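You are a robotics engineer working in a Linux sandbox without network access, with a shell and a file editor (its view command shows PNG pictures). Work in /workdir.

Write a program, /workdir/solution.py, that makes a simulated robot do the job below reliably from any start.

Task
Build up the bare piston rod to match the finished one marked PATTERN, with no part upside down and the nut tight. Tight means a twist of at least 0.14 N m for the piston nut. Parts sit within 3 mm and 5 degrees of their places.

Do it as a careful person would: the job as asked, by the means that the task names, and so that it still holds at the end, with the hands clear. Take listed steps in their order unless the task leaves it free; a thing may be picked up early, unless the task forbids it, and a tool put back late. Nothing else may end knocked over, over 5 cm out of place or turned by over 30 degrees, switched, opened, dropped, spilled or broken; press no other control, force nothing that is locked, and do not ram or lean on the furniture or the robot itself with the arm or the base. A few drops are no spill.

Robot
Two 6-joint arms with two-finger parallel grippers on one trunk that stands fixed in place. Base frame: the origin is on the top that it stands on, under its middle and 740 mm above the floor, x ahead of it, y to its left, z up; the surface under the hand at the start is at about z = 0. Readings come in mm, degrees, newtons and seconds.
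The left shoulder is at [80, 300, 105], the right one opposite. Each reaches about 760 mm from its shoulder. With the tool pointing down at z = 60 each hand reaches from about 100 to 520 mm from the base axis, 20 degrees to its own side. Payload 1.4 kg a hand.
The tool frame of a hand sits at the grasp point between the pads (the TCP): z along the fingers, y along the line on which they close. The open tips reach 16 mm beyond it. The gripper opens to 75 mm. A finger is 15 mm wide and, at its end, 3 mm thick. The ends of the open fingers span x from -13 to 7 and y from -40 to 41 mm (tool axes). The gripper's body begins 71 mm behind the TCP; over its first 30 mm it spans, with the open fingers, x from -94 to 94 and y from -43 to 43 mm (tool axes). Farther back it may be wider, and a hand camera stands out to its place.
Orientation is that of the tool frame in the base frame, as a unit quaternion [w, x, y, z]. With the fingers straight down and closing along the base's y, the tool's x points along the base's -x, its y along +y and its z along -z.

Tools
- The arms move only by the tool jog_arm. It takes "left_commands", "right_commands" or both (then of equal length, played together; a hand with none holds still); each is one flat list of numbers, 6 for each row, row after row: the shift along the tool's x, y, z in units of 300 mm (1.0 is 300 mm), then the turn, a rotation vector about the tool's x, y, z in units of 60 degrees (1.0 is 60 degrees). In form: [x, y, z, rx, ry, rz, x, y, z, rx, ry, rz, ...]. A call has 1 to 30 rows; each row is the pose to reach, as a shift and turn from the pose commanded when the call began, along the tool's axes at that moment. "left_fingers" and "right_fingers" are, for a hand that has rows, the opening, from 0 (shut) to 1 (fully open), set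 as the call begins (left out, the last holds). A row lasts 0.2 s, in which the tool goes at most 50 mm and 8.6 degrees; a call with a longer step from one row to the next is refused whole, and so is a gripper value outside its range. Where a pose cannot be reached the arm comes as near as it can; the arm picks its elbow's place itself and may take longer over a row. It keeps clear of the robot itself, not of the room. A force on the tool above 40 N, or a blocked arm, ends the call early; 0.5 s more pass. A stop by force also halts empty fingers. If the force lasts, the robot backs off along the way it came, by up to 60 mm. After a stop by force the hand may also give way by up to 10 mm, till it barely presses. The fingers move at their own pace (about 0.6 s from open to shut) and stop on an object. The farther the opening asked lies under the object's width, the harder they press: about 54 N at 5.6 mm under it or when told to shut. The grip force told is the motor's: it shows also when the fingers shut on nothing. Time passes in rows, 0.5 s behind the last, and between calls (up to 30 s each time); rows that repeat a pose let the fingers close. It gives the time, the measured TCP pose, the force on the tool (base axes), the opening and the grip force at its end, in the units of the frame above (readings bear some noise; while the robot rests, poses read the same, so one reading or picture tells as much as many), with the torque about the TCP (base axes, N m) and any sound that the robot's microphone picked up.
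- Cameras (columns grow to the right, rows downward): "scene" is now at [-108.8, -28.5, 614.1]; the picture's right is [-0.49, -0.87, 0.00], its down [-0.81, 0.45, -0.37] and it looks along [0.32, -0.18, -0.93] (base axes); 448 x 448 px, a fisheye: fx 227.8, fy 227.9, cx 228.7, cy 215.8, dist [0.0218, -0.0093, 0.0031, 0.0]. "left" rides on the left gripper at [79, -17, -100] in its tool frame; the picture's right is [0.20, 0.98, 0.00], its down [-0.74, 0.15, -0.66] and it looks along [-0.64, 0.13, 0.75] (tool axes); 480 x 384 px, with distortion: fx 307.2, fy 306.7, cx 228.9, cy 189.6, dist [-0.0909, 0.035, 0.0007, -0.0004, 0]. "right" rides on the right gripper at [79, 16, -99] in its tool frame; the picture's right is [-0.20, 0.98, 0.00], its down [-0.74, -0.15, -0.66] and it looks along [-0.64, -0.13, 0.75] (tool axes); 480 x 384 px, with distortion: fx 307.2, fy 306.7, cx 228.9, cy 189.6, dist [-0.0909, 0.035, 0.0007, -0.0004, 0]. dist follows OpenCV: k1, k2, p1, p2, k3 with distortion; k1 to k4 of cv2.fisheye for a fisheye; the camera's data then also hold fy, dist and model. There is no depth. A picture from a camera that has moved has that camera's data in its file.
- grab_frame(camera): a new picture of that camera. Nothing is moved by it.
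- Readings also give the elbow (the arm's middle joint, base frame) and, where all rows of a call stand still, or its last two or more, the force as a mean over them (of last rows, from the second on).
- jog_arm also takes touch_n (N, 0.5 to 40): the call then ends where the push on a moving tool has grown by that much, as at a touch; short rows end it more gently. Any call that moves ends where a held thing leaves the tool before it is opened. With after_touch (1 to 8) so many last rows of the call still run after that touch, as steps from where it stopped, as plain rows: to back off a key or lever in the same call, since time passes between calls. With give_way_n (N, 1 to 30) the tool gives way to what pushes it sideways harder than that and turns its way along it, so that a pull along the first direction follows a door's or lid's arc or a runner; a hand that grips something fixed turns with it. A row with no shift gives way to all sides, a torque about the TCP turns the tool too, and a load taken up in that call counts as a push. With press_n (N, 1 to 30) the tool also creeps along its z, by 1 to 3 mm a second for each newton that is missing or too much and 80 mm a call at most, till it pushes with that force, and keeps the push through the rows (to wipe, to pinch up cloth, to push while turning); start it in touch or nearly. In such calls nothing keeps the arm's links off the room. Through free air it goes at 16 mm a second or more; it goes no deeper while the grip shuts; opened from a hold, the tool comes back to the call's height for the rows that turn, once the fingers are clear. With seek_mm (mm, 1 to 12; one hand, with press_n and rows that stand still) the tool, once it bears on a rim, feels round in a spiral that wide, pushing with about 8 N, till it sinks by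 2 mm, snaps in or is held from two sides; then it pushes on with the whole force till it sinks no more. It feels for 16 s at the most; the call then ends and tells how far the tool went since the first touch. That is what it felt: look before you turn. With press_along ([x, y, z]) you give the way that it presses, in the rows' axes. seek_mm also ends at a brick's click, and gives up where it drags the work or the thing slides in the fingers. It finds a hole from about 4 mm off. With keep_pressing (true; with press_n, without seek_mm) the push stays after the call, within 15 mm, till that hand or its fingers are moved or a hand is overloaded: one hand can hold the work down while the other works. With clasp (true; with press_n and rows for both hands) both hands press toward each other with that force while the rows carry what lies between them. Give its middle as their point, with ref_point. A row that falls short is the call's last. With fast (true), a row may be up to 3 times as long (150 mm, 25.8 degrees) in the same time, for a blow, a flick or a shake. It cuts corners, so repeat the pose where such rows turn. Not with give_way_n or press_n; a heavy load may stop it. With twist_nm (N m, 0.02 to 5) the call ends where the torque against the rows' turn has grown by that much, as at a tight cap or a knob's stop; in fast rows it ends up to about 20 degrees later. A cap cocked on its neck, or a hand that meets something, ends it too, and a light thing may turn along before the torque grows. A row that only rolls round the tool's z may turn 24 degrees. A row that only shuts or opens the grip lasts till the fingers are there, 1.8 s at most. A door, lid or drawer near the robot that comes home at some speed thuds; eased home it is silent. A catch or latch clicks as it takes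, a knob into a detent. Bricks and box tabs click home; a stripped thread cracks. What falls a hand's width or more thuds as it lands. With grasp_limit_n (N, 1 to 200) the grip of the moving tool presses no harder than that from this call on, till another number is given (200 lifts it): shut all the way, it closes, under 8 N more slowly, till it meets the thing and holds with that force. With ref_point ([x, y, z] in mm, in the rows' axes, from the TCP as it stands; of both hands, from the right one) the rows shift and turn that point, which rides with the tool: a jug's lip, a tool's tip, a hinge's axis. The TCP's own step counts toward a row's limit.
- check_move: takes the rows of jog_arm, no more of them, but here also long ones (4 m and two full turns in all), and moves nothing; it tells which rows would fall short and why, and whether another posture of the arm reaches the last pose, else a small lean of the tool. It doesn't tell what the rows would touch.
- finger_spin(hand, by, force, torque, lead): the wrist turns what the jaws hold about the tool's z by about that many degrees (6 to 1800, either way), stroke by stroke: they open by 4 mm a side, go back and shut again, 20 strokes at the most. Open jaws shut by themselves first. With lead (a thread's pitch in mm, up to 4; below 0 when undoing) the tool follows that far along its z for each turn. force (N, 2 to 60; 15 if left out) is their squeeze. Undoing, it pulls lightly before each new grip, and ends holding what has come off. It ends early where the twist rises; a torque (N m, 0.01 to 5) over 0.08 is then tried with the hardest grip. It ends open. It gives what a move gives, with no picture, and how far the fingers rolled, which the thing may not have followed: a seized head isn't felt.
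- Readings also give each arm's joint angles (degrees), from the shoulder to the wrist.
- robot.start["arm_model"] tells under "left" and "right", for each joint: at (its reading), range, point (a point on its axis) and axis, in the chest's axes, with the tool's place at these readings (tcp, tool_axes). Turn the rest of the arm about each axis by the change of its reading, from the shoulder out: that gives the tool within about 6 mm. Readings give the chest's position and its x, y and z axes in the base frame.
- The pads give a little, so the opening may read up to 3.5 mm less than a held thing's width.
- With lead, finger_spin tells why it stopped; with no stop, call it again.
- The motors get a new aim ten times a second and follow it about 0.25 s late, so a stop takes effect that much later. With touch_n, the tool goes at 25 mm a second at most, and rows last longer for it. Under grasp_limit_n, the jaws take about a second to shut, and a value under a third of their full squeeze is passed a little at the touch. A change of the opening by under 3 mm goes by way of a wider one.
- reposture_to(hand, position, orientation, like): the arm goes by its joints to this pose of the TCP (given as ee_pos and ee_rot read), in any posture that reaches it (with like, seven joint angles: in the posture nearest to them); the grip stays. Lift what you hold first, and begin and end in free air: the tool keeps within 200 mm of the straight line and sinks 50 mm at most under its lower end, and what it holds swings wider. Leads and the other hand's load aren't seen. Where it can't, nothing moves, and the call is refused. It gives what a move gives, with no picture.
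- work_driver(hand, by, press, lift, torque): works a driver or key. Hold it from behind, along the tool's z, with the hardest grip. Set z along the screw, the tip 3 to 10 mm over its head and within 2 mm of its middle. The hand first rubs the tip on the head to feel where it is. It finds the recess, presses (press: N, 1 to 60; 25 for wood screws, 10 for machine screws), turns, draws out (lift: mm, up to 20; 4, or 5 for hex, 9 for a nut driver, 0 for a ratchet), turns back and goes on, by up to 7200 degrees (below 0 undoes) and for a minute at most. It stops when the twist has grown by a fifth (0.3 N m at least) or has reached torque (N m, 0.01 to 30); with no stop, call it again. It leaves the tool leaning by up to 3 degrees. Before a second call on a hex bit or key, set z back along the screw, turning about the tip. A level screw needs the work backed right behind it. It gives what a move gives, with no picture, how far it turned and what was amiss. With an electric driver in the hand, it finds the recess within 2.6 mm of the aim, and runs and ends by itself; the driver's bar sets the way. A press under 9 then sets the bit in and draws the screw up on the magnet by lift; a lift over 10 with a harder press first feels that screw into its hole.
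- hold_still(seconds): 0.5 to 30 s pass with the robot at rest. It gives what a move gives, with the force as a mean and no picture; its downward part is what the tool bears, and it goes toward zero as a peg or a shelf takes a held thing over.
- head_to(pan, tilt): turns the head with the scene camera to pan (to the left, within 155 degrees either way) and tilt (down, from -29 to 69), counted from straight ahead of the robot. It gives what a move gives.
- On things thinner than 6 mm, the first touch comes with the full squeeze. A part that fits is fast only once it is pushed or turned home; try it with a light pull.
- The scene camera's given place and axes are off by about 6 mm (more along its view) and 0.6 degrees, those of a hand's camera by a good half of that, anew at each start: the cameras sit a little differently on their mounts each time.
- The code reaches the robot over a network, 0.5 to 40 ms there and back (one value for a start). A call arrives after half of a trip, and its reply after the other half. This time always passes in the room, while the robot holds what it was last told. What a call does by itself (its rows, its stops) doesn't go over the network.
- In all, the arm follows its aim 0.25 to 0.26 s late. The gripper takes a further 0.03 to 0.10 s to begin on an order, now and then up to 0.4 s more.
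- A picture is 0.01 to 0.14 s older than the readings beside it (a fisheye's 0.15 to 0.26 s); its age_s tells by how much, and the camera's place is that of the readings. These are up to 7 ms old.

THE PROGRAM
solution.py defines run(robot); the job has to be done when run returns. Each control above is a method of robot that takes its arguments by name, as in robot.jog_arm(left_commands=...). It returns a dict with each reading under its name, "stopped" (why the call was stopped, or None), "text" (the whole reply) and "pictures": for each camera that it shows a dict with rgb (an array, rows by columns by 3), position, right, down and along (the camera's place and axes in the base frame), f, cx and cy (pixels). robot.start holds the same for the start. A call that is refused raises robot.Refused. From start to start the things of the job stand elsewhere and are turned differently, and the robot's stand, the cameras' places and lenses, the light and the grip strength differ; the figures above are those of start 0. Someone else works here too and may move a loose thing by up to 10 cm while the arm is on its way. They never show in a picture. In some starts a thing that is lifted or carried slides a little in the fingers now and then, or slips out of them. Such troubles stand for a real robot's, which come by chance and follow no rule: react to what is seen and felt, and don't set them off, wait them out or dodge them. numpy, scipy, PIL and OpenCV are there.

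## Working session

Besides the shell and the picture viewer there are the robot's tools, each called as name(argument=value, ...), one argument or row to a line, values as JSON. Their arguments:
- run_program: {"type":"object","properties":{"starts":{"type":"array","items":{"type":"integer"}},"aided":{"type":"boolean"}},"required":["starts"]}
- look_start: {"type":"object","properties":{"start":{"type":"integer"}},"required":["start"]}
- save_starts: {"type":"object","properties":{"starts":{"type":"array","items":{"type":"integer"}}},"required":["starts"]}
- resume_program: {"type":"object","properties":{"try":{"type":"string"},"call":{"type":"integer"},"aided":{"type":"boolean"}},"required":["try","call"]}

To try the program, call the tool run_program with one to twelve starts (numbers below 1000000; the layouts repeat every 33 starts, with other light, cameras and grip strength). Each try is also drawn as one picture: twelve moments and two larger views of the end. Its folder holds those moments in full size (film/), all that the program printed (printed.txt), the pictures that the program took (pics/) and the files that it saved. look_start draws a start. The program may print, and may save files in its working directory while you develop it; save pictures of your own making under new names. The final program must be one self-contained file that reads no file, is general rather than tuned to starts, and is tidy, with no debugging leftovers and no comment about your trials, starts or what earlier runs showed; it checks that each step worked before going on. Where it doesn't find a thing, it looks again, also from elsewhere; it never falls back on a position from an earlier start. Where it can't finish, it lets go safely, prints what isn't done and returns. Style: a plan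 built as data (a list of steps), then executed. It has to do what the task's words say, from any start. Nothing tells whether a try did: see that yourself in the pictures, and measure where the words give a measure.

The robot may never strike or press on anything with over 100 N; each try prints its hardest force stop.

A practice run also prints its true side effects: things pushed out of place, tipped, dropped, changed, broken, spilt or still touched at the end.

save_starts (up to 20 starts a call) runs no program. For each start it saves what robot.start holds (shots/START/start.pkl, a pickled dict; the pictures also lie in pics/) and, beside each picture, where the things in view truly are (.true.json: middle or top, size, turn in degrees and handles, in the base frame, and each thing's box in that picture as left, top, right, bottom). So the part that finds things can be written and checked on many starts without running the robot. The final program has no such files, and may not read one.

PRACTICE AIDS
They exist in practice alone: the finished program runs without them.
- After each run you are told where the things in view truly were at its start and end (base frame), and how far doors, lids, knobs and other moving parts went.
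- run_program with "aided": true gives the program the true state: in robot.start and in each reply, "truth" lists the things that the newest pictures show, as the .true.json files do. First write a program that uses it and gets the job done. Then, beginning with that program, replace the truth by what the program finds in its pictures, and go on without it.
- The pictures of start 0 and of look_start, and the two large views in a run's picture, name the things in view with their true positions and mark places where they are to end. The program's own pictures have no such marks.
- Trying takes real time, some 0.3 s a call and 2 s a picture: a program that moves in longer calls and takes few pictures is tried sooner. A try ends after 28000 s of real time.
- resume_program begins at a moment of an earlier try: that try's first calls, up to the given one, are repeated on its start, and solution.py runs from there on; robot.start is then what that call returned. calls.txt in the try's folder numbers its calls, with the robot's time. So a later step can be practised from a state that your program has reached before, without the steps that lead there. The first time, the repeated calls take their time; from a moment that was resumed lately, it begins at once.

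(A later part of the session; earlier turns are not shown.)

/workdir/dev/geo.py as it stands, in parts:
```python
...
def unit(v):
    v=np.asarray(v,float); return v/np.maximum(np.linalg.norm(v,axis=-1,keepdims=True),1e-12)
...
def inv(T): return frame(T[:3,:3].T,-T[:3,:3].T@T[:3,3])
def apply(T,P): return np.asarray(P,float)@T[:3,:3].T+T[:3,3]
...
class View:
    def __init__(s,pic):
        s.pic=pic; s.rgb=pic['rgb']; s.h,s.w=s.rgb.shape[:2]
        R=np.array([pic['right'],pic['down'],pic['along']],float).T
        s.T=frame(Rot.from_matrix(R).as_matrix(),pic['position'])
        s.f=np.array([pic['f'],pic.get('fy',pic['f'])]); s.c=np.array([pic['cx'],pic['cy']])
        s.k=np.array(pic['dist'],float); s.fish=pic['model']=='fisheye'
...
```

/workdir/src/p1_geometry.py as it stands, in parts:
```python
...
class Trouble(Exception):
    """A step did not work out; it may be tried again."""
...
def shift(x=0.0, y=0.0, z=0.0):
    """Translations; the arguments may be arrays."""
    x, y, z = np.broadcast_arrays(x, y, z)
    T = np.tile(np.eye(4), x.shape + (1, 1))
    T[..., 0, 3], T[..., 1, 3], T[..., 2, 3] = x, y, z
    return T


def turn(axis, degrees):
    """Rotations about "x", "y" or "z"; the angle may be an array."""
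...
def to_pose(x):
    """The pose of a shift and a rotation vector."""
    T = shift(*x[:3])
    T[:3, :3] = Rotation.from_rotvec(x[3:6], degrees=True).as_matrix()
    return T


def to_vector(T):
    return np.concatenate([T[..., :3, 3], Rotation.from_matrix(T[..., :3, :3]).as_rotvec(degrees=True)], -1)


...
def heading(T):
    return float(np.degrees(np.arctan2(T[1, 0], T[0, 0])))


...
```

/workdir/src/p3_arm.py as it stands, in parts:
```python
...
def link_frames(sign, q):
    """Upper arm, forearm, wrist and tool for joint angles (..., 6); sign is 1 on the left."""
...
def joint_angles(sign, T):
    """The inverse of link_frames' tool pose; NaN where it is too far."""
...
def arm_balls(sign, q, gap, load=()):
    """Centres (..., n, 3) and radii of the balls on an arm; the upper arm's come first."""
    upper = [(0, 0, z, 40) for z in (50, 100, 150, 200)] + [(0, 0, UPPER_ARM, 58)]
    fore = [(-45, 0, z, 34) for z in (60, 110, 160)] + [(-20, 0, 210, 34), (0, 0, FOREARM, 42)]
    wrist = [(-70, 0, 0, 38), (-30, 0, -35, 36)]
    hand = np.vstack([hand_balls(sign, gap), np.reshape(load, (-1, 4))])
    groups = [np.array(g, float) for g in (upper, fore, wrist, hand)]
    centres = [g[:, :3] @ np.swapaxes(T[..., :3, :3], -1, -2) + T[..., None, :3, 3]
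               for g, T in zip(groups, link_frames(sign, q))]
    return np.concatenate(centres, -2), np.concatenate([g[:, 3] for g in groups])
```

View /workdir/dev/m.png

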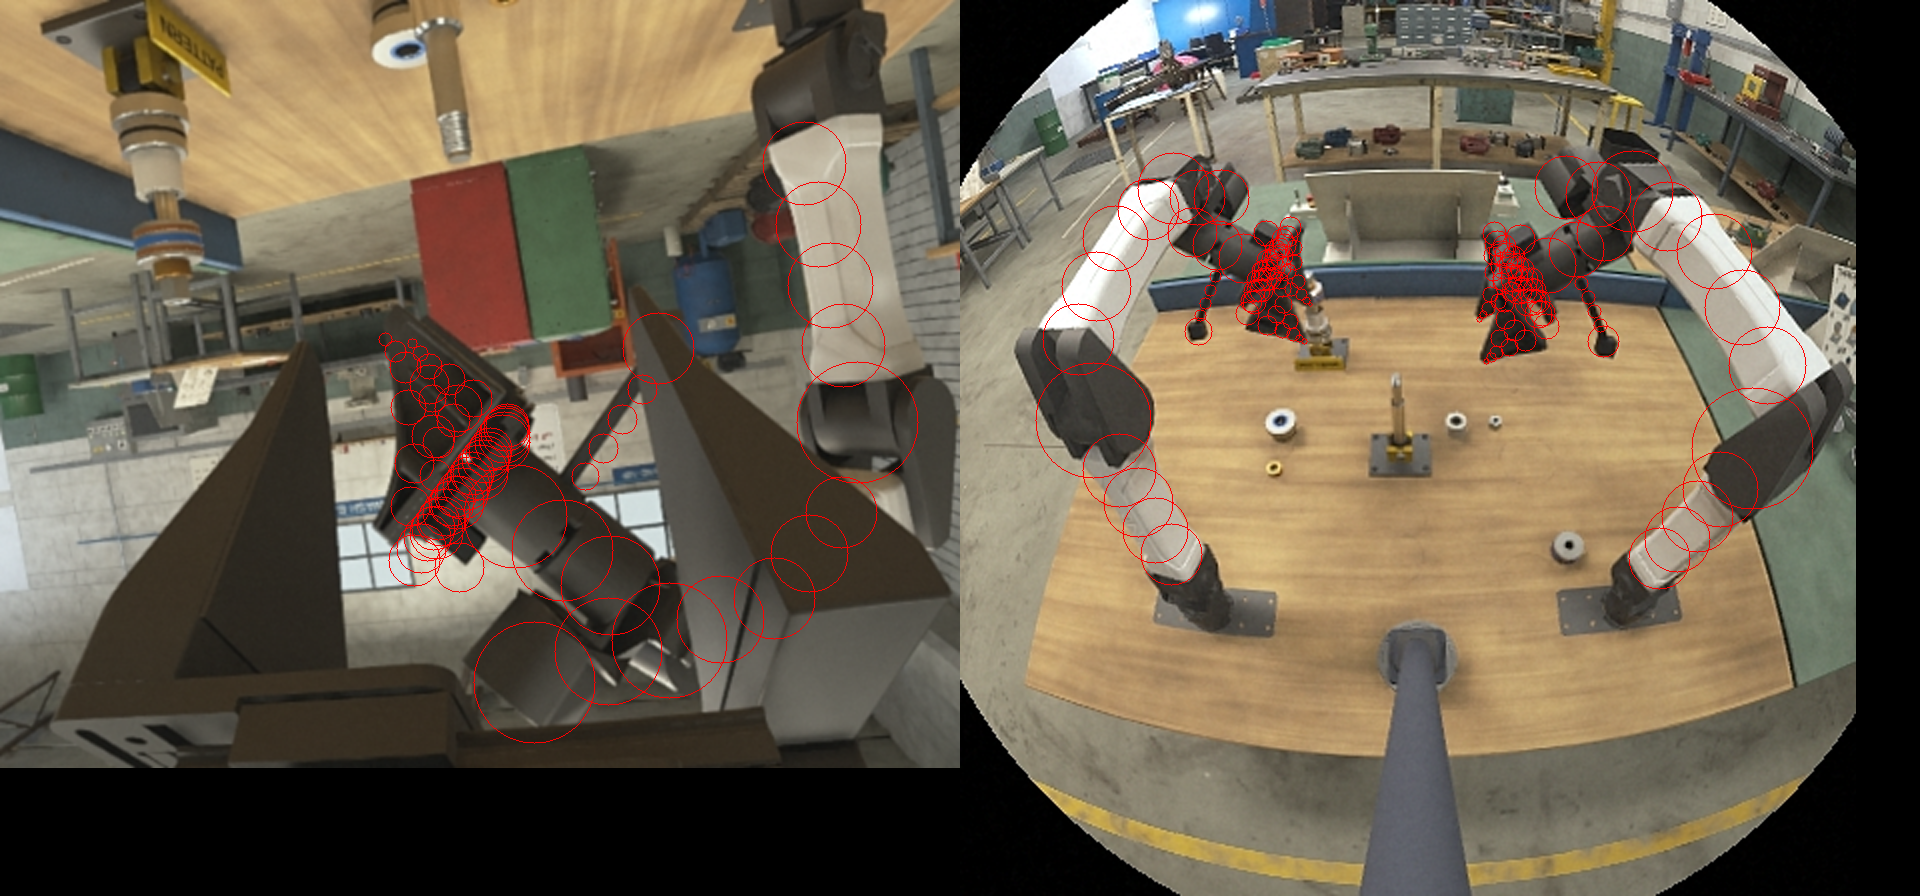

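```bash
cd /workdir; sed -i 's/fore = \[(-45, 0, z, 34) for z in (60, 110, 160)\] + \[(-20, 0, 210, 34), (0, 0, FOREARM, 42)\]/fore = [(-55, 0, z, 36) for z in (60, 110, 160)] + [(-35, 0, 210, 36), (0, 0, FOREARM, 42)]/; s/wrist = \[(-70, 0, 0, 38), (-30, 0, -35, 36)\]/wrist = [(-72, 0, 5, 42), (-30, 0, -35, 36)]/' src/p3_arm.py
cat > src/p2_vision.py <<'EOF'
# ------------------------------------------------------- cameras and outlines

class View:
    """A picture with its camera's lens and pose."""

    def __init__(self, picture, pose=None):
        self.rgb = np.ascontiguousarray(picture["rgb"])
        self.size = np.array(self.rgb.shape[1::-1])
        self.given_pose = shift(*picture["position"])
        axes = np.array([picture["right"], picture["down"], picture["along"]]).T
        self.given_pose[:3, :3] = Rotation.from_matrix(axes).as_matrix()
        self.pose = self.given_pose if pose is None else pose
        self.focal = np.array([picture["f"], picture["fy"]])
        self.centre = np.array([picture["cx"], picture["cy"]])
        self.k = np.array(picture["dist"], float)
        self.fisheye = picture["model"] == "fisheye"
        self.blocked = np.zeros(self.rgb.shape[:2], np.uint8)
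        smooth = cv2.GaussianBlur(self.rgb.astype(np.float32), (0, 0), 0.6)
        r, g, b = cv2.split(smooth)
        opponent = np.dstack([(r + g + b) / 3, r - b, g - (r + b) / 2])
        self.gradient = [cv2.Sobel(opponent, cv2.CV_32F, i, 1 - i, scale=1 / 8) for i in (1, 0)]
        self._strokes = None

    def project(self, points, frame=np.eye(4)):
        """Pixels of points that are given in `frame`."""
        x, y, z = np.moveaxis(apply(inv(self.pose) @ frame, points), -1, 0)
        k = self.k
        if self.fisheye:
            r = np.maximum(np.hypot(x, y), 1e-9)
            t = np.arctan2(r, z)
            gain = t * np.polyval([k[3], k[2], k[1], k[0], 1], t * t) / r
            return np.stack([x * gain, y * gain], -1) * self.focal + self.centre
        x, y = (np.clip(c / np.maximum(z, 1e-3), -3, 3) for c in (x, y))
        r2 = x * x + y * y
        gain = np.polyval([k[4], k[1], k[0], 1], r2)
        return np.stack([x * gain + 2 * k[2] * x * y + k[3] * (r2 + 2 * x * x),
                         y * gain + 2 * k[3] * x * y + k[2] * (r2 + 2 * y * y)], -1) * self.focal + self.centre

    def rays(self, pixels):
        """Directions, in the base frame, in which these pixels look."""
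        matrix = np.array([[self.focal[0], 0, self.centre[0]], [0, self.focal[1], self.centre[1]], [0, 0, 1]])
        undistort = cv2.fisheye.undistortPoints if self.fisheye else cv2.undistortPoints
        flat = undistort(np.reshape(pixels, (-1, 1, 2)).astype(float), matrix, self.k).reshape(-1, 2)
        return unit(np.c_[flat, np.ones(len(flat))]) @ self.pose[:3, :3].T

    def at_height(self, pixels, z):
        rays = self.rays(pixels)
        return self.pose[:3, 3] + rays * (z - self.pose[2, 3]) / np.minimum(rays[:, 2:], -1e-3)

    def shows(self, pixels):
        inside = np.all((pixels > 3) & (pixels < self.size - 4), -1)
        u, v = np.moveaxis(np.clip(np.round(pixels), 0, self.size - 1).astype(int), -1, 0)
        return inside & (self.blocked[v, u] == 0)

    def strokes(self):
        """For each of eight directions, how much each pixel looks like an edge across it."""
        if self._strokes is None:
            gx, gy = self.gradient
            maps = []
            for a in np.arange(8) * np.pi / 8:
                across = np.linalg.norm(gx * np.cos(a) + gy * np.sin(a), axis=2)
                along = np.linalg.norm(gy * np.cos(a) - gx * np.sin(a), axis=2)
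                edge = np.clip((across - 1.2 * along) / 12, 0, 1).astype(np.float32)
                maps.append(cv2.GaussianBlur(edge, (0, 0), 1.2) - 0.7 * cv2.GaussianBlur(edge, (0, 0), 5))
            self._strokes = np.array(maps) * (self.blocked == 0)
        return self._strokes


def sample(image, pixels, how=cv2.INTER_CUBIC):
    grid = pixels.reshape(len(pixels), -1, 2).astype(np.float32)
    return cv2.remap(image, grid[..., 0], grid[..., 1], how).reshape(pixels.shape[:-1] + image.shape[2:])


def polygon(radius, corners):
    t = np.linspace(0, 2 * np.pi, corners, endpoint=False)
    return radius * np.c_[np.cos(t), np.sin(t)]


class Shape:
    """Upright prisms and cylinders, with points along the edges that a camera sees on them."""

    def __init__(self, step):
        self.step = step
        self.points, self.tangents = np.zeros((0, 3)), np.zeros((0, 3))
        self.solids, self.barrels = [], []

    def _add(self, points, tangents):
        self.points = np.r_[self.points, points]
        self.tangents = np.r_[self.tangents, np.broadcast_to(tangents, points.shape)]
        return self

    def _spaced(self, a, b):
        n = max(2, round(float(np.linalg.norm(np.subtract(b, a))) / self.step))
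        return np.linspace(a, b, n + 1)[1:-1]

    def line(self, a, b):
        return self._add(self._spaced(a, b), unit(np.subtract(b, a)))

    def circle(self, radius, z, x=0.0, y=0.0):
        ring = polygon(1, max(10, round(2 * np.pi * radius / self.step)))
        return self._add(np.c_[radius * ring, 0 * ring[:, 0]] + [x, y, z], np.c_[-ring[:, 1], ring[:, 0], 0 * ring[:, 0]])

    def solid(self, outline, z0, z1):
        outline = np.array(outline, float)
        side = np.roll(outline, -1, 0) - outline
        normals = unit(np.c_[side[:, 1], -side[:, 0], 0 * side[:, 0]])
        self.solids.append((np.r_[normals, [UP, -UP]], np.r_[(normals[:, :2] * outline).sum(1), z1, -z0]))
        return self

    def prism(self, outline, z0, z1):
        for a, b in zip(outline, np.roll(outline, -1, 0)):
            self.line([*a, z0], [*b, z0]).line([*a, z1], [*b, z1]).line([*a, z0], [*a, z1])
        return self.solid(outline, z0, z1)

    def box(self, x0, x1, y0, y1, z0, z1):
        return self.prism([(x0, y0), (x1, y0), (x1, y1), (x0, y1)], z0, z1)

    def cylinder(self, radius, z0, z1, rims=(True, True)):
        for z in itertools.compress((z0, z1), rims):
            self.circle(radius, z)
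        self.barrels.append((radius, self._spaced(z0, z1)))
        return self.solid(polygon(radius, 24), z0, z1)

    def hides(self, eye, points, margin=0.25):
        hidden = np.zeros(len(points), bool)
        for normals, limits in self.solids:
            rate = (points - eye) @ normals.T
            t = (limits - margin - normals @ eye) / np.where(np.abs(rate) < 1e-9, 1e-9, rate)
            hidden |= np.where(rate < 0, t, 0).max(1).clip(0) < np.where(rate >= 0, t, 1).min(1).clip(None, 1)
        return hidden

    def edges(self, eye):
        points, tangents = [self.points], [self.tangents]
        for radius, heights in self.barrels:
            half = np.arccos(min(radius / max(np.hypot(*eye[:2]), 1e-6), 1))
            for a in np.arctan2(eye[1], eye[0]) + np.array([-half, half]):
                points.append(np.outer(heights, UP) + [radius * np.cos(a), radius * np.sin(a), 0])
                tangents.append(np.tile(UP, (len(heights), 1)))
        points, tangents = np.vstack(points), np.vstack(tangents)
        seen = ~self.hides(eye, points)
        return points[seen], tangents[seen]


def outline_in(view, shape, pose, screens=()):
    """The shape's visible edge points, their pixels and the edges' normals in the picture."""
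    eye = view.pose[:3, 3]
    points, tangents = shape.edges(apply(inv(pose), eye))
    for screen, where in screens:
        seen = ~screen.hides(apply(inv(where), eye), apply(inv(where) @ pose, points), margin=-0.7)
        points, tangents = points[seen], tangents[seen]
    pixels = view.project(points, pose)
    along = unit(view.project(points + 0.1 * tangents, pose) - pixels)
    return points, pixels, np.c_[-along[:, 1], along[:, 0]]


def nearest_edges(view, pixels, normals, reach):
    """How far along each normal the likeliest edge lies, and how distinct it is (0 to 1)."""
    steps = np.arange(-reach - 0.25, reach + 0.26, 0.25)
    along = np.c_[normals[:, 1], -normals[:, 0]]
    grid = (pixels[:, None, None] + steps[:, None, None] * normals[:, None, None]
            + np.array([-1.0, 0, 1])[:, None] * along[:, None, None])
    gx, gy = (sample(g, grid).mean(2) for g in view.gradient)
    strength, skew = (np.linalg.norm(gx * d[:, 0, None, None] + gy * d[:, 1, None, None], axis=2) for d in (normals, along))
    before, here, after = strength[:, :-2], strength[:, 1:-1], strength[:, 2:]
    peak = (here >= before) & (here > after) & (skew[:, 1:-1] < 0.6 * here)
    score = peak * np.minimum(here, 25) * np.exp(-(steps[1:-1] / reach) ** 2)
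    best = np.arange(len(pixels)), score.argmax(1)
    a, b, c = before[best], here[best], after[best]
    offsets = steps[1:-1][best[1]] + 0.25 * np.clip(0.5 * (a - c) / np.minimum(a - 2 * b + c, -1e-6), -1, 1)
    return offsets, np.clip((b - 1.5) / 6, 0, 1) * (score[best] > 0)


def best_shift(view, pixels, normals, reach):
    """The shift in the picture that lays an outline best on its edges, and the score."""
    maps = np.pad(view.strokes(), ((0, 0), (2 * reach,) * 2, (2 * reach,) * 2))
    directions = np.round(np.arctan2(normals[:, 1], normals[:, 0]) * 8 / np.pi).astype(int) % 8
    total = np.zeros((2 * reach + 1,) * 2, np.float32)
    for (u, v), d in zip(np.round(pixels).astype(int) + reach, directions):
        if 0 <= u < view.size[0] + 2 * reach and 0 <= v < view.size[1] + 2 * reach:
            total += maps[d, v:v + 2 * reach + 1, u:u + 2 * reach + 1]
    row, column = np.unravel_index(total.argmax(), total.shape)
    return np.array([column, row], float) - reach, float(total.max()) / max(len(pixels), 1)


@dataclass
class Fit:
    pose: np.ndarray
    quality: float = 0.0                # share of the visible outline that lies on an edge
    seen: float = 0.0                   # share of the outline that the pictures could show
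    covariance: np.ndarray = None       # of the pose, in the shape's own frame


def fit_edges(views, shape, pose, spread, reaches=(4, 3, 2, 1.5, 1.5), screens=(), prior=None):
    """Refine a pose on the pictures' edges; `spread` is how far it may lie from `prior`, per axis."""
    prior = pose if prior is None else prior
    stiffness = np.diag(np.array(spread, float) ** -2)
    nudges = [to_pose(0.01 * e) for e in np.eye(6)]
    for reach in reaches:
        slopes, offsets, weights, count = [], [], [], 0
        for view in views:
            points, pixels, normals = outline_in(view, shape, pose, screens)
            count += len(points)
            shown = view.shows(pixels)
            if shown.any():
                points, pixels, normals = points[shown], pixels[shown], normals[shown]
                slopes.append(np.stack([((view.project(points, pose @ n) - pixels) * normals).sum(1) / 0.01
                                        for n in nudges], 1))
                found = nearest_edges(view, pixels, normals, reach)
                offsets.append(found[0])
                weights.append(found[1])
        if not slopes:
            return Fit(pose)
        J, offsets, weights = np.vstack(slopes), np.concatenate(offsets), np.concatenate(weights)
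        x, pull = np.zeros(6), stiffness @ to_vector(inv(pose) @ prior)
        for scale in (reach, reach / 2, reach / 3):
            w = weights / (1 + ((offsets - J @ x) / scale) ** 2) ** 2
            information = J.T @ (J * w[:, None]) + stiffness
            x = np.linalg.solve(information, J.T @ (w * offsets) + pull)
        pose = pose @ to_pose(x)
    quality = float(np.mean(weights * (np.abs(offsets - J @ x) < 0.8)))
    return Fit(pose, quality, len(weights) / count, inv(information))


def about(point, rotation):
    return shift(*point) @ rotation @ shift(*np.negative(point))


EOF
cat > src/p2b_stand.py <<'EOF'
# ------------------------------------------------------------------ the stands

COLLAR_TOP, SHOULDER, THREAD_FOOT, ROD_TOP = 52.0, 142.0, 178.0, 194.0


def stand_shape(step, rod=True):
    shape = Shape(step).box(-40, 40, -50, 50, 0, 9.5).box(-19, -9, -20, 20, 9.5, 41.7).box(9, 19, -20, 20, 9.5, 41.7)
    for x, y in itertools.product((-31, 31), (-41, 41)):
        shape.circle(5, 9.5, x, y)
    shape.solid([(-9, -15), (9, -15), (9, 15), (-9, 15)], 11, 43).solid([(-24, -7), (24, -7), (24, 7), (-24, 7)], 19, 33)
    shape.cylinder(14.8, 43.8, 51.1)
    if rod:
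        shape.cylinder(9.9, 51.1, 140).cylinder(6.5, 140, THREAD_FOOT, (False, False))
        shape.cylinder(5.5, THREAD_FOOT, ROD_TOP, (False, True))
    return shape


class TableMap:
    """A picture laid flat at some height, as colours relative to the table's wood."""

    def __init__(self, view, z, low=(-120, -660), high=(760, 600), step=2.0):
        self.low, self.step = np.array(low, float), step
        x, y = np.meshgrid(*(np.arange(a, b, step) for a, b in zip(low, high)), indexing="ij")
        pixels = view.project(np.dstack([x, y, np.full_like(x, z)]))
        self.shown = view.shows(pixels)
        r, g, b = cv2.split(np.log(sample(view.rgb, pixels).astype(np.float32) + 8))
        layers = np.dstack([(r + g + b) / 3, r - b, g - b])
        wood = self.shown & (r - b > 0.35) & (r - g > 0.1)
        typical = np.median(layers[wood], 0) if wood.any() else np.array([4.8, 0.7, 0.4])
        self.light = layers[..., 0] - typical[0]
        self.grey = np.clip(1 - layers[..., 1] / typical[1], -1, 1) * self.shown
        self.yellow = np.clip((layers[..., 2] - typical[2] - 0.2) / 0.3, 0, 1) * self.shown

    def mean(self, layer, region, size):
        """The mean of a layer around each cell, over the offsets where region(x, y) holds."""
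        offsets = np.arange(-round(size / self.step), round(size / self.step) + 1) * self.step
        kernel = region(*np.meshgrid(offsets, offsets, indexing="ij")).astype(np.float32)
        return cv2.filter2D(layer.astype(np.float32), -1, kernel / kernel.sum())

    def peak(self, score):
        cell = np.unravel_index(score.argmax(), score.shape)
        return float(score[cell]), self.low + self.step * np.array(cell)


def patch(yaw, x0, x1, half_width):
    c, s = np.cos(np.radians(yaw)), np.sin(np.radians(yaw))
    return lambda x, y: (c * x + s * y >= x0) & (c * x + s * y <= x1) & (np.abs(c * y - s * x) <= half_width)


def find_stands(view):
    """Rough poses of the bare stand and of the one with the yellow PATTERN sign."""
    floor, raised = TableMap(view, 10, step=3.0), TableMap(view, 26, step=3.0)
    grey = np.clip(floor.grey, 0, 0.7) / 0.7
    bare, marked = [], []
    for yaw in range(-84, 90, 6):
        plate, core, rim = patch(yaw, -37, 37, 47), patch(yaw, -26, 40, 26), patch(yaw, -54, 54, 64)
        margin = patch(yaw, -43, 43, 53)
        inside = floor.mean(grey * (floor.light < 0.1), lambda x, y: plate(x, y) & ~core(x, y), 70)
        outside = floor.mean(grey, lambda x, y: rim(x, y) & ~margin(x, y), 90)
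        clevis = raised.mean(raised.yellow, patch(yaw, -22, 22, 20), 35)
        sign = raised.mean(raised.yellow, patch(yaw, -58, -36, 46), 80)
        bare.append((*floor.peak((inside - outside) * np.minimum(clevis / 0.15, 1) - sign), yaw))
        marked.append((*floor.peak(sign * np.minimum(inside / 0.2, 1) + 0.3 * (inside - outside)), yaw))
    found = [max(candidates, key=lambda c: c[0]) for candidates in (bare, marked)]
    if min(score for score, _, _ in found) < 0.45:
        raise Trouble("the two stands are not both in view")
    return [shift(*place) @ turn("z", yaw) for _, place, yaw in found], [f[0] for f in found]


EOF
cat > dev/env.py <<'EOF'
import pickle,glob,sys,json,time,os
sys.path.insert(0,'/workdir/dev')
for f in sorted(glob.glob('/workdir/src/p*.py')): exec(compile(open(f).read(),f,'exec'))
from geo import draw,sheet
np.set_printoptions(precision=2,suppress=True,linewidth=200)
EOF
cat > dev/t10.py <<'EOF'
exec(open('dev/env.py').read())
S=stand_shape(4); ims=[]
for s in range(33):
    v=View(pickle.load(open(f'shots/{s}/start.pkl','rb'))['pictures']['scene'])
    try: (a,b),sc=find_stands(v)
    except Trouble as e: print(s,e); continue
    f=fit_edges([v],S,a,(10,10,.1,.1,.1,6),(2,1.5,1.5))
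    print(s,np.array(sc),to_vector(a)[[0,1,5]],to_vector(f.pose)[[0,1,5]],round(f.quality,2),to_vector(inv(f.pose)@b)[[0,1,5]])
EOF
time python3 dev/t10.py
```

```text
0 [0.91 0.9 ] [222. -24.   0.] [224.53 -23.72   0.57] 0.68 [233.07 159.41   5.43]
1 [0.93 1.05] [336.  27.   0.] [338.62  26.74   0.49] 0.71 [238.75 157.21  -0.49]
2 [0.9  1.02] [378. -27.   0.] [379.97 -26.59   0.7 ] 0.74 [233.95 155.75  -0.7 ]
3 [0.9  1.01] [339.  24.   0.] [340.5   22.62   0.73] 0.76 [237.51 157.38   5.27]
4 [0.77 0.98] [327. -24.   0.] [328.49 -24.88  -0.71] 0.7 [233.55 159.78   0.71]
5 [0.88 0.96] [231. -66.   0.] [232.92 -65.7   -0.55] 0.72 [236.5  163.99   0.55]
6 [0.83 1.07] [297.  45.  42.] [297.77  47.06  44.08] 0.63 [243.55 166.37  -2.08]
7 [0.85 0.99] [378.  75.   0.] [380.3   73.89  -0.33] 0.73 [239.78 161.5    0.33]
8 [0.89 1.02] [375. -27.   0.] [375.93 -26.13  -0.16] 0.73 [229.62 158.77   0.16]
9 [0.83 0.98] [330.  27.   0.] [332.05  26.57   0.37] 0.72 [238.99 160.9    5.63]
10 [0.77 1.  ] [285.  24.   0.] [287.51  22.99   0.12] 0.74 [240.82 159.52  -0.12]
11 [0.9  1.04] [324. -69.   0.] [324.67 -67.96   0.43] 0.79 [237.59 165.16   5.57]
12 [0.88 0.94] [393.  69.   0.] [394.36  69.78   0.37] 0.73 [239.69 162.69   5.63]
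13 [0.89 1.04] [342. -87.   0.] [342.72 -84.6    0.44] 0.69 [240.53 163.77   5.56]
14 [0.85 0.91] [285. -24.   0.] [286.87 -24.99  -0.16] 0.71 [237.69 160.64   6.16]
15 [0.88 1.03] [ 339. -120.    0.] [ 341.58 -119.75   -0.3 ] 0.71 [236.58 162.97   0.3 ]
16 [0.89 0.95] [225. -75.   0.] [224.13 -74.78  -0.49] 0.76 [239.46 166.82   6.49]
17 [0.91 1.  ] [339.  30.   0.] [339.23  30.45  -0.24] 0.71 [239.09 162.55   0.24]
18 [0.87 1.03] [ 279. -174.    0.] [ 280.7  -174.36    0.14] 0.73 [235.68 158.8   -0.14]
19 [0.82 1.02] [ 291. -174.    0.] [ 291.39 -173.81   -1.04] 0.71 [239.65 166.17   1.04]
20 [0.92 0.99] [231. -21.   0.] [232.54 -20.78  -0.25] 0.74 [237.76 162.81   0.25]
21 [0.84 0.96] [ 285. -120.    0.] [ 284.33 -118.47   -1.19] 0.66 [234.29 165.37   1.19]
22 [0.88 0.99] [339.  27.   0.] [342.32  26.32   0.16] 0.72 [243.13 165.01   5.84]
23 [0.84 1.04] [282.  42.  42.] [281.71  42.42  45.49] 0.57 [234.61 158.74   2.51]
24 [0.66 0.87] [282.  36.   0.] [283.41  34.49  -0.37] 0.72 [237.52 165.06   6.37]
25 [0.91 0.94] [273. -18.   0.] [275.47 -18.76   0.  ] 0.65 [234.55 159.74   6.  ]
26 [0.87 0.97] [336.  30.   0.] [338.47  29.21  -0.71] 0.73 [235.5  165.72   6.71]
27 [0.87 0.98] [ 315. -165.    0.] [ 317.21 -164.81   -0.29] 0.66 [230.99 159.97   0.29]
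28 [0.87 0.98] [372.  78.   0.] [374.38  76.92  -0.23] 0.72 [230.98 158.02   6.23]
29 [0.9  0.97] [312.  24.   0.] [313.13  25.39   0.35] 0.68 [236.86 159.15   5.65]
30 [0.93 1.02] [228. -15.   0.] [230.5  -14.71   0.01] 0.74 [240.53 167.66   5.99]
31 [0.73 0.79] [231. -18.   0.] [231.79 -17.87   0.36] 0.76 [240.23 160.36   5.64]
32 [0.84 0.96] [ 231. -165.    0.] [ 231.51 -163.75   -0.25] 0.61 [238.78 164.77   0.25]
real	0m24.064s
user	0m23.795s
sys	0m0.269s
```

```bash
cd /workdir; sed -i 's/^    return \[shift(\*place) @ turn("z", yaw) for _, place, yaw in found\].*/    return [shift(*place) @ turn("z", yaw) for _, place, yaw in found]/' src/p2b_stand.py
cat > src/p4_motion.py <<'EOF'
# ------------------------------------------------------------ room and motion

MM_PER_DEGREE = np.array([6.5, 6.5, 5.0, 4.0, 3.0, 2.0])
TRANSIT_MARGIN = 28.0


def block(pose, x=0.0, half=(0, 0), radius=0.0, z=(0, 0)):
    """An upright obstacle: a rectangle, `x` ahead of `pose`, widened by `radius`."""
    return [*apply(pose, [x, 0, 0])[:2], np.radians(heading(pose)), *half, radius, *z]


def distances(blocks, centres, radii):
    """From each ball (..., n) to each block (last axis)."""
    x, y, yaw, hx, hy, radius, z0, z1 = np.transpose(blocks)
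    dx, dy, z = centres[..., :1] - x, centres[..., 1:2] - y, centres[..., 2:]
    u, v = np.abs(dx * np.cos(yaw) + dy * np.sin(yaw)) - hx, np.abs(dy * np.cos(yaw) - dx * np.sin(yaw)) - hy
    flat = np.hypot(u.clip(0), v.clip(0)) + np.maximum(u, v).clip(None, 0) - radius
    high = np.maximum(z0 - z, z - z1)
    return np.hypot(flat.clip(0), high.clip(0)) + np.maximum(flat, high).clip(None, 0) - radii[:, None]


def ball_gap(centres, radii, others, other_radii):
    apart = np.sqrt(np.maximum((centres ** 2).sum(-1)[..., None] + (others ** 2).sum(-1)[..., None, :]
                               - 2 * centres @ np.swapaxes(others, -1, -2), 0))
    return (apart - radii[:, None] - other_radii).min((-1, -2))


class Room:
    """What is known of the table: the two stands, the loose parts and those on the rod."""

    def __init__(self, stand, pattern):
        self.stand, self.pattern = stand, pattern
        self.loose = {}
        self.seated = []

    def blocks(self, without=()):
        stand, pattern, post = self.stand, self.pattern, np.eye(4)
        found = [block(stand, half=(40, 50), z=(0, 10)), block(stand, half=(24, 20), z=(0, 44)),
                 block(pattern, -6, (46, 52), z=(0, 36)), block(pattern, radius=27, z=(0, 90)),
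                 block(pattern, radius=23, z=(0, 169)), block(pattern, radius=13, z=(0, 197)),
                 block(pattern, 455, (300, 900), z=(0, 80)), block(pattern, 540, (300, 900), z=(0, 260)),
                 block(post, radius=26, z=(0, 720)), block(post, half=(30, 30), z=(0, 45)), block(post, radius=50, z=(0, 14))]
        for y in (300, -300):
            found += [block(shift(60, y), half=(36, 100), z=(0, 20)), block(shift(60, y), radius=46, z=(0, 135))]
        if "table" not in without:
            found.append(block(post, half=(2000, 2000), z=(-500, 0)))
        if "rod" not in without:
            found += [block(stand, radius=10, z=(0, SHOULDER)), block(stand, radius=7, z=(0, ROD_TOP))]
            found += [block(stand, radius=p.radius, z=(p.seat, p.seat + p.height)) for p in self.seated]
        return np.array(found + [p.block(pose) for p, pose in self.loose.items() if p not in without])


class Arm:
    """One arm: what its readings truly mean, where it can go, and how it gets there."""

    def __init__(self, rig, side):
        self.rig, self.side = rig, side
        self.sign = 1 if side == "left" else -1
        self.limits = np.delete(rig.robot.start["arm_model"][side]["range"], 2, 0).T
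        self.mount = inv(self.read_pose) @ View(rig.robot.start["pictures"][side]).given_pose
        self.errors = np.zeros(6)
        self.load = np.zeros((0, 4))

    def reading(self, name):
        return self.rig.state[f"{self.side}_{name}"]

    @property
    def other(self):
        return self.rig.arms[SIDES[1 - SIDES.index(self.side)]]

    @property
    def gap(self):
        return self.reading("finger_gap")

    @property
    def read_pose(self):
        T = shift(*self.reading("ee_pos"))
        T[:3, :3] = Rotation.from_quat(np.roll(self.reading("ee_rot"), -1)).as_matrix()
        return T

    @property
    def read_joints(self):
        return np.delete(self.reading("joint angles"), 2)

    def joint_errors(self, q):
        return self.errors + 0 * q

    @property
    def joints(self):
        return self.read_joints + self.joint_errors(self.read_joints)

    @property
    def pose(self):
        return self.tool_at(self.joints) @ inv(self.tool_at(self.read_joints)) @ self.read_pose

    def tool_at(self, q):
        return link_frames(self.sign, q)[3]

    def as_read(self, q):
        return q - self.joint_errors(q - self.joint_errors(q))

    def joints_for(self, poses):
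        return joint_angles(self.sign, poses)

    def slack(self, q):
        """Degrees left before the nearest joint stop; negative where the pose is out of reach."""
        q = self.as_read(q)
        return np.nan_to_num(np.minimum(q - self.limits[0], self.limits[1] - q), nan=-90).min(-1)

    def clearance(self, q, gap=None, without=(), load=None):
        """The least distance between this arm, at joint angles (n, 6), and anything else."""
        centres, radii = arm_balls(self.sign, np.nan_to_num(q), self.gap if gap is None else gap,
                                   self.load if load is None else load)
        least = distances(self.rig.room.blocks(without), centres[:, 5:], radii[5:]).min((1, 2))
        least = np.minimum(least, ball_gap(centres[:, 12:], radii[12:], centres[:, :4], radii[:4]) + 5)
        if "other arm" not in without:
            other = self.other
            least = np.minimum(least, ball_gap(centres, radii, *arm_balls(other.sign, other.joints, other.gap, other.load)))
        return least

    def route(self, goal):
        """Joint angles to pass on the way to `goal`: the shortest way that keeps well clear."""
        start, rng = self.joints, np.random.default_rng(0)
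        along = np.r_[np.zeros(120), np.ones(120), rng.random(260)][:, None]
        nodes = start + along * (goal - start) + rng.normal(size=(500, 6)) * rng.uniform(15, 170, (500, 1)) / MM_PER_DEGREE
        nodes = nodes[self.slack(nodes) > 3]
        floor = min(*self.clearance(np.array([start, goal])), 12.0) - 2
        room = self.clearance(nodes)
        nodes = nodes[room > floor + 6][np.argsort(-np.minimum(room[room > floor + 6], TRANSIT_MARGIN), kind="stable")]
        nodes = np.vstack([start, goal, rng.permutation(nodes[:220])[:130]])
        lengths = np.linalg.norm((nodes[:, None] - nodes) * MM_PER_DEGREE, axis=2)
        costs, tested = lengths + 40, set()
        for _ in range(400):
            total, before = dijkstra(costs, indices=0, return_predecessors=True)
            if total[1] > 1e6:
                break
            way = [1]
            while way[0] != 0:
                way.insert(0, before[way[0]])
            untested = [leg for leg in zip(way, way[1:]) if leg not in tested]
            if not untested:
                return nodes[way[1:]]
            for i, j in untested:
                room = self.clearance(np.linspace(nodes[i], nodes[j], 3 + int(lengths[i, j] / 14)))
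                pinch = np.mean((1 - room / TRANSIT_MARGIN).clip(0) ** 2)
                costs[i, j] = costs[j, i] = costs[i, j] + 12 * pinch * lengths[i, j] + 1e7 * (room.min() < floor)
                tested |= {(i, j), (j, i)}
        raise Trouble(f"the {self.side} arm finds no clear way")

    def jog(self, poses, fingers=None, **options):
        """Run through true poses, one for each row; gives the reason if the robot stopped early."""
        read = self.tool_at(self.as_read(self.joints_for(np.asarray(poses))))
        if np.isnan(read).any():
            raise Trouble(f"the {self.side} hand cannot reach that far")
        for first in range(0, len(read), 30):
            rows = to_vector(inv(self.read_pose) @ read[first:first + 30]) / [300, 300, 300, 60, 60, 60]
            if self.send(rows, fingers, **options):
                break
        return self.rig.state["stopped"]

    def send(self, rows, fingers=None, **options):
        options[f"{self.side}_commands"] = np.ravel(rows).tolist()
        if fingers is not None:
            options[f"{self.side}_fingers"] = float(np.clip(fingers / FULL_OPENING, 0, 1))
        return self.rig.call("jog_arm", **options)["stopped"]

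    def travel(self, pose, fingers=None):
        """Go to a pose by a clear way."""
        goal = self.joints_for(pose)
        if self.slack(goal) < 0:
            raise Trouble(f"the {self.side} hand cannot reach that pose")
        if fingers is not None and abs(fingers - self.gap) > 3:
            self.set_fingers(fingers)
        pace = 30.0 if len(self.load) else 42.0
        way, here = [], self.joints
        for there in self.route(goal):
            fine = self.tool_at(np.linspace(here, there, 21))
            steps = to_vector(inv(fine[:-1]) @ fine[1:])
            size = 20 * max(np.linalg.norm(steps[:, :3], axis=1).max() / pace, np.linalg.norm(steps[:, 3:], axis=1).max() / 7)
            speeds = np.ones(int(size) + 2)
            speeds[[0, -1]] = 0.5
            way += [here + (there - here) * share for share in np.cumsum(speeds) / speeds.sum()]
            here = there
        stopped = self.jog(self.tool_at(np.array(way)))
        if stopped:
            raise Trouble(f"the {self.side} arm was stopped on its way: {stopped}")

    def set_fingers(self, opening, **options):
        self.send(np.zeros((1, 6)), opening, **options)

    def look(self):
        view = View(self.rig.picture(self.side), self.pose @ self.mount)
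        return view


class Rig:
    """The robot with its latest readings."""

    def __init__(self, robot):
        self.robot, self.state = robot, robot.start
        self.arms = {side: Arm(self, side) for side in SIDES}
        self.room = None

    def call(self, control, **arguments):
        try:
            self.state = getattr(self.robot, control)(**arguments)
        except self.robot.Refused as refusal:
            raise Trouble(f"the robot refused a move: {refusal}") from refusal
        return self.state

    def picture(self, camera):
        return self.robot.grab_frame(camera=camera)["pictures"][camera]


EOF
cat > dev/collect1.py <<'EOF'
import pickle,time
class P0:
    def __init__(s,t): s.t=t
    def block(s,pose): return block(pose,radius=s.t['size'][0]/2,z=(0,s.t['size'][2]))
def viewpoints(arm,target,rng,n,dist=(200,330),elev=(20,80)):
    az=rng.uniform(-180,180,n); pitch=rng.uniform(-15,60,n); roll=rng.uniform(-25,25,n); d=rng.uniform(*dist,n)
    R=aim(az,pitch)@turn('z',roll); C=R@arm.mount
    look=unit(C[:,:3,2]-0.2*C[:,:3,1])
    T=R.copy(); T[:,:3,3]=target-look*d[:,None]-C[:,:3,3]
    q=arm.joints_for(T); ok=(arm.slack(q)>4)&(look[:,2]<-np.sin(np.radians(elev[0])))
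    T,q=T[ok],q[ok]; ok=arm.clearance(q)>40
    return T[ok],q[ok]
def park(arm): return shift(230,arm.sign*420,250)@aim(arm.sign*35,35)
def run(robot):
    rig=Rig(robot); log=[]; rng=np.random.default_rng(int(abs(robot.start['left_ee_pos'][0]*10+robot.start['head pan, tilt'][0]*100)))
    def snap(cam,tag):
        g=robot.grab_frame(camera=cam); log.append(dict(tag=tag,cam=cam,pic=g['pictures'][cam],truth=g.get('truth'),r={k:v for k,v in rig.state.items() if k not in('pictures','text','truth','arm_model')})); return g
    try:
        rig.call('head_to',pan=0,tilt=62); g=snap('scene','first'); v=View(g['pictures']['scene'])
        a,b=find_stands(v); a=fit_edges([v],stand_shape(4),a,(10,10,.1,.1,.1,6),(2,1.5,1.5)).pose
        rig.room=Room(a,b); print(to_vector(a),to_vector(b))
        for arm in rig.arms.values():
            print('clear',arm.clearance(arm.joints[None])); t=time.time(); arm.travel(park(arm)); print(time.time()-t,arm.reading('force'))
        g=snap('scene','parked')
        things={t['name']:t for t in robot.start['truth']+g['truth']}
        for t in things.values(): rig.room.loose[P0(t)]=shift(*t['centre'][:2])
        for arm in rig.arms.values():
            T,q=viewpoints(arm,a[:3,3]+[0,0,50],rng,4000); pick=[0]
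            for _ in range(11): pick.append(int(np.min([np.linalg.norm((q-q[i])*[1,1,1,1,1,.5],axis=1) for i in pick],0).argmax()))
            jobs=[(T[i],q[i],'stand') for i in pick]
            for n,t in list(things.items())+[('pattern',dict(centre=b[:3,3]+[0,0,90]))]:
                if (t['centre'][1]>0)==(arm.sign>0) or (n=='pattern' and arm.sign>0):
                    T,q=viewpoints(arm,np.array(t['centre']),rng,1500,(260,300) if n=='pattern' else (190,240),(15 if n=='pattern' else 45,80))
                    jobs+=[(T[i],q[i],n) for i in range(min(len(T),1 if n=='pattern' else 2))]
            while jobs:
                T,q,tag=jobs.pop(int(np.argmin([np.linalg.norm((j[1]-arm.joints)*MM_PER_DEGREE) for j in jobs])))
                try: arm.travel(T)
                except Trouble as e: print(e)
                e=to_vector(inv(T)@arm.pose)
                if np.abs(e).max()>4: print(tag,q.round(),e.round(1),arm.reading('force'))
                snap(arm.side,tag)
            arm.travel(park(arm))
    finally:
        pickle.dump(dict(start=robot.start,log=log),open('log.pkl','wb'))
EOF
cat src/p*.py dev/collect1.py > solution.py
```

```text
(no output)
```

run_program(
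  starts=[6,0],
  aided=true,
)

```text
start 6: the program ran to its end; ended at 73 s after 57 calls; force stops 0; side effects: none; picture: runs/007_start6/film.png
truly, at the start (base frame, mm): 
truly, at the end (base frame, mm): 
[ 2.95061485e+02  4.67810070e+01  2.16885832e-03  8.44651740e-03
 -8.14993727e-04  4.40503742e+01] [354. 336.   0.   0.   0.  42.]
clear [15.25443455]
5.325607538223267 [-0.2, 1.4, 1.4]
clear [103.09696506]
2.820028305053711 [0.2, 0.4, 1.6]

start 0: the program ran to its end; ended at 70 s after 57 calls; force stops 0; side effects: none; picture: runs/007_start0/film.png
truly, at the start (base frame, mm): 
truly, at the end (base frame, mm): 
[ 2.27575490e+02 -2.42747621e+01 -5.40457371e-04 -2.16887598e-02
  3.48833122e-03  5.95949648e-01] [459. 138.   0.   0.   0.   6.]
clear [82.30280877]
3.6763157844543457 [1.3, -0.6, 1.8]
clear [102.96073597]
2.8532001972198486 [0.8, 0.3, 2.0]
```

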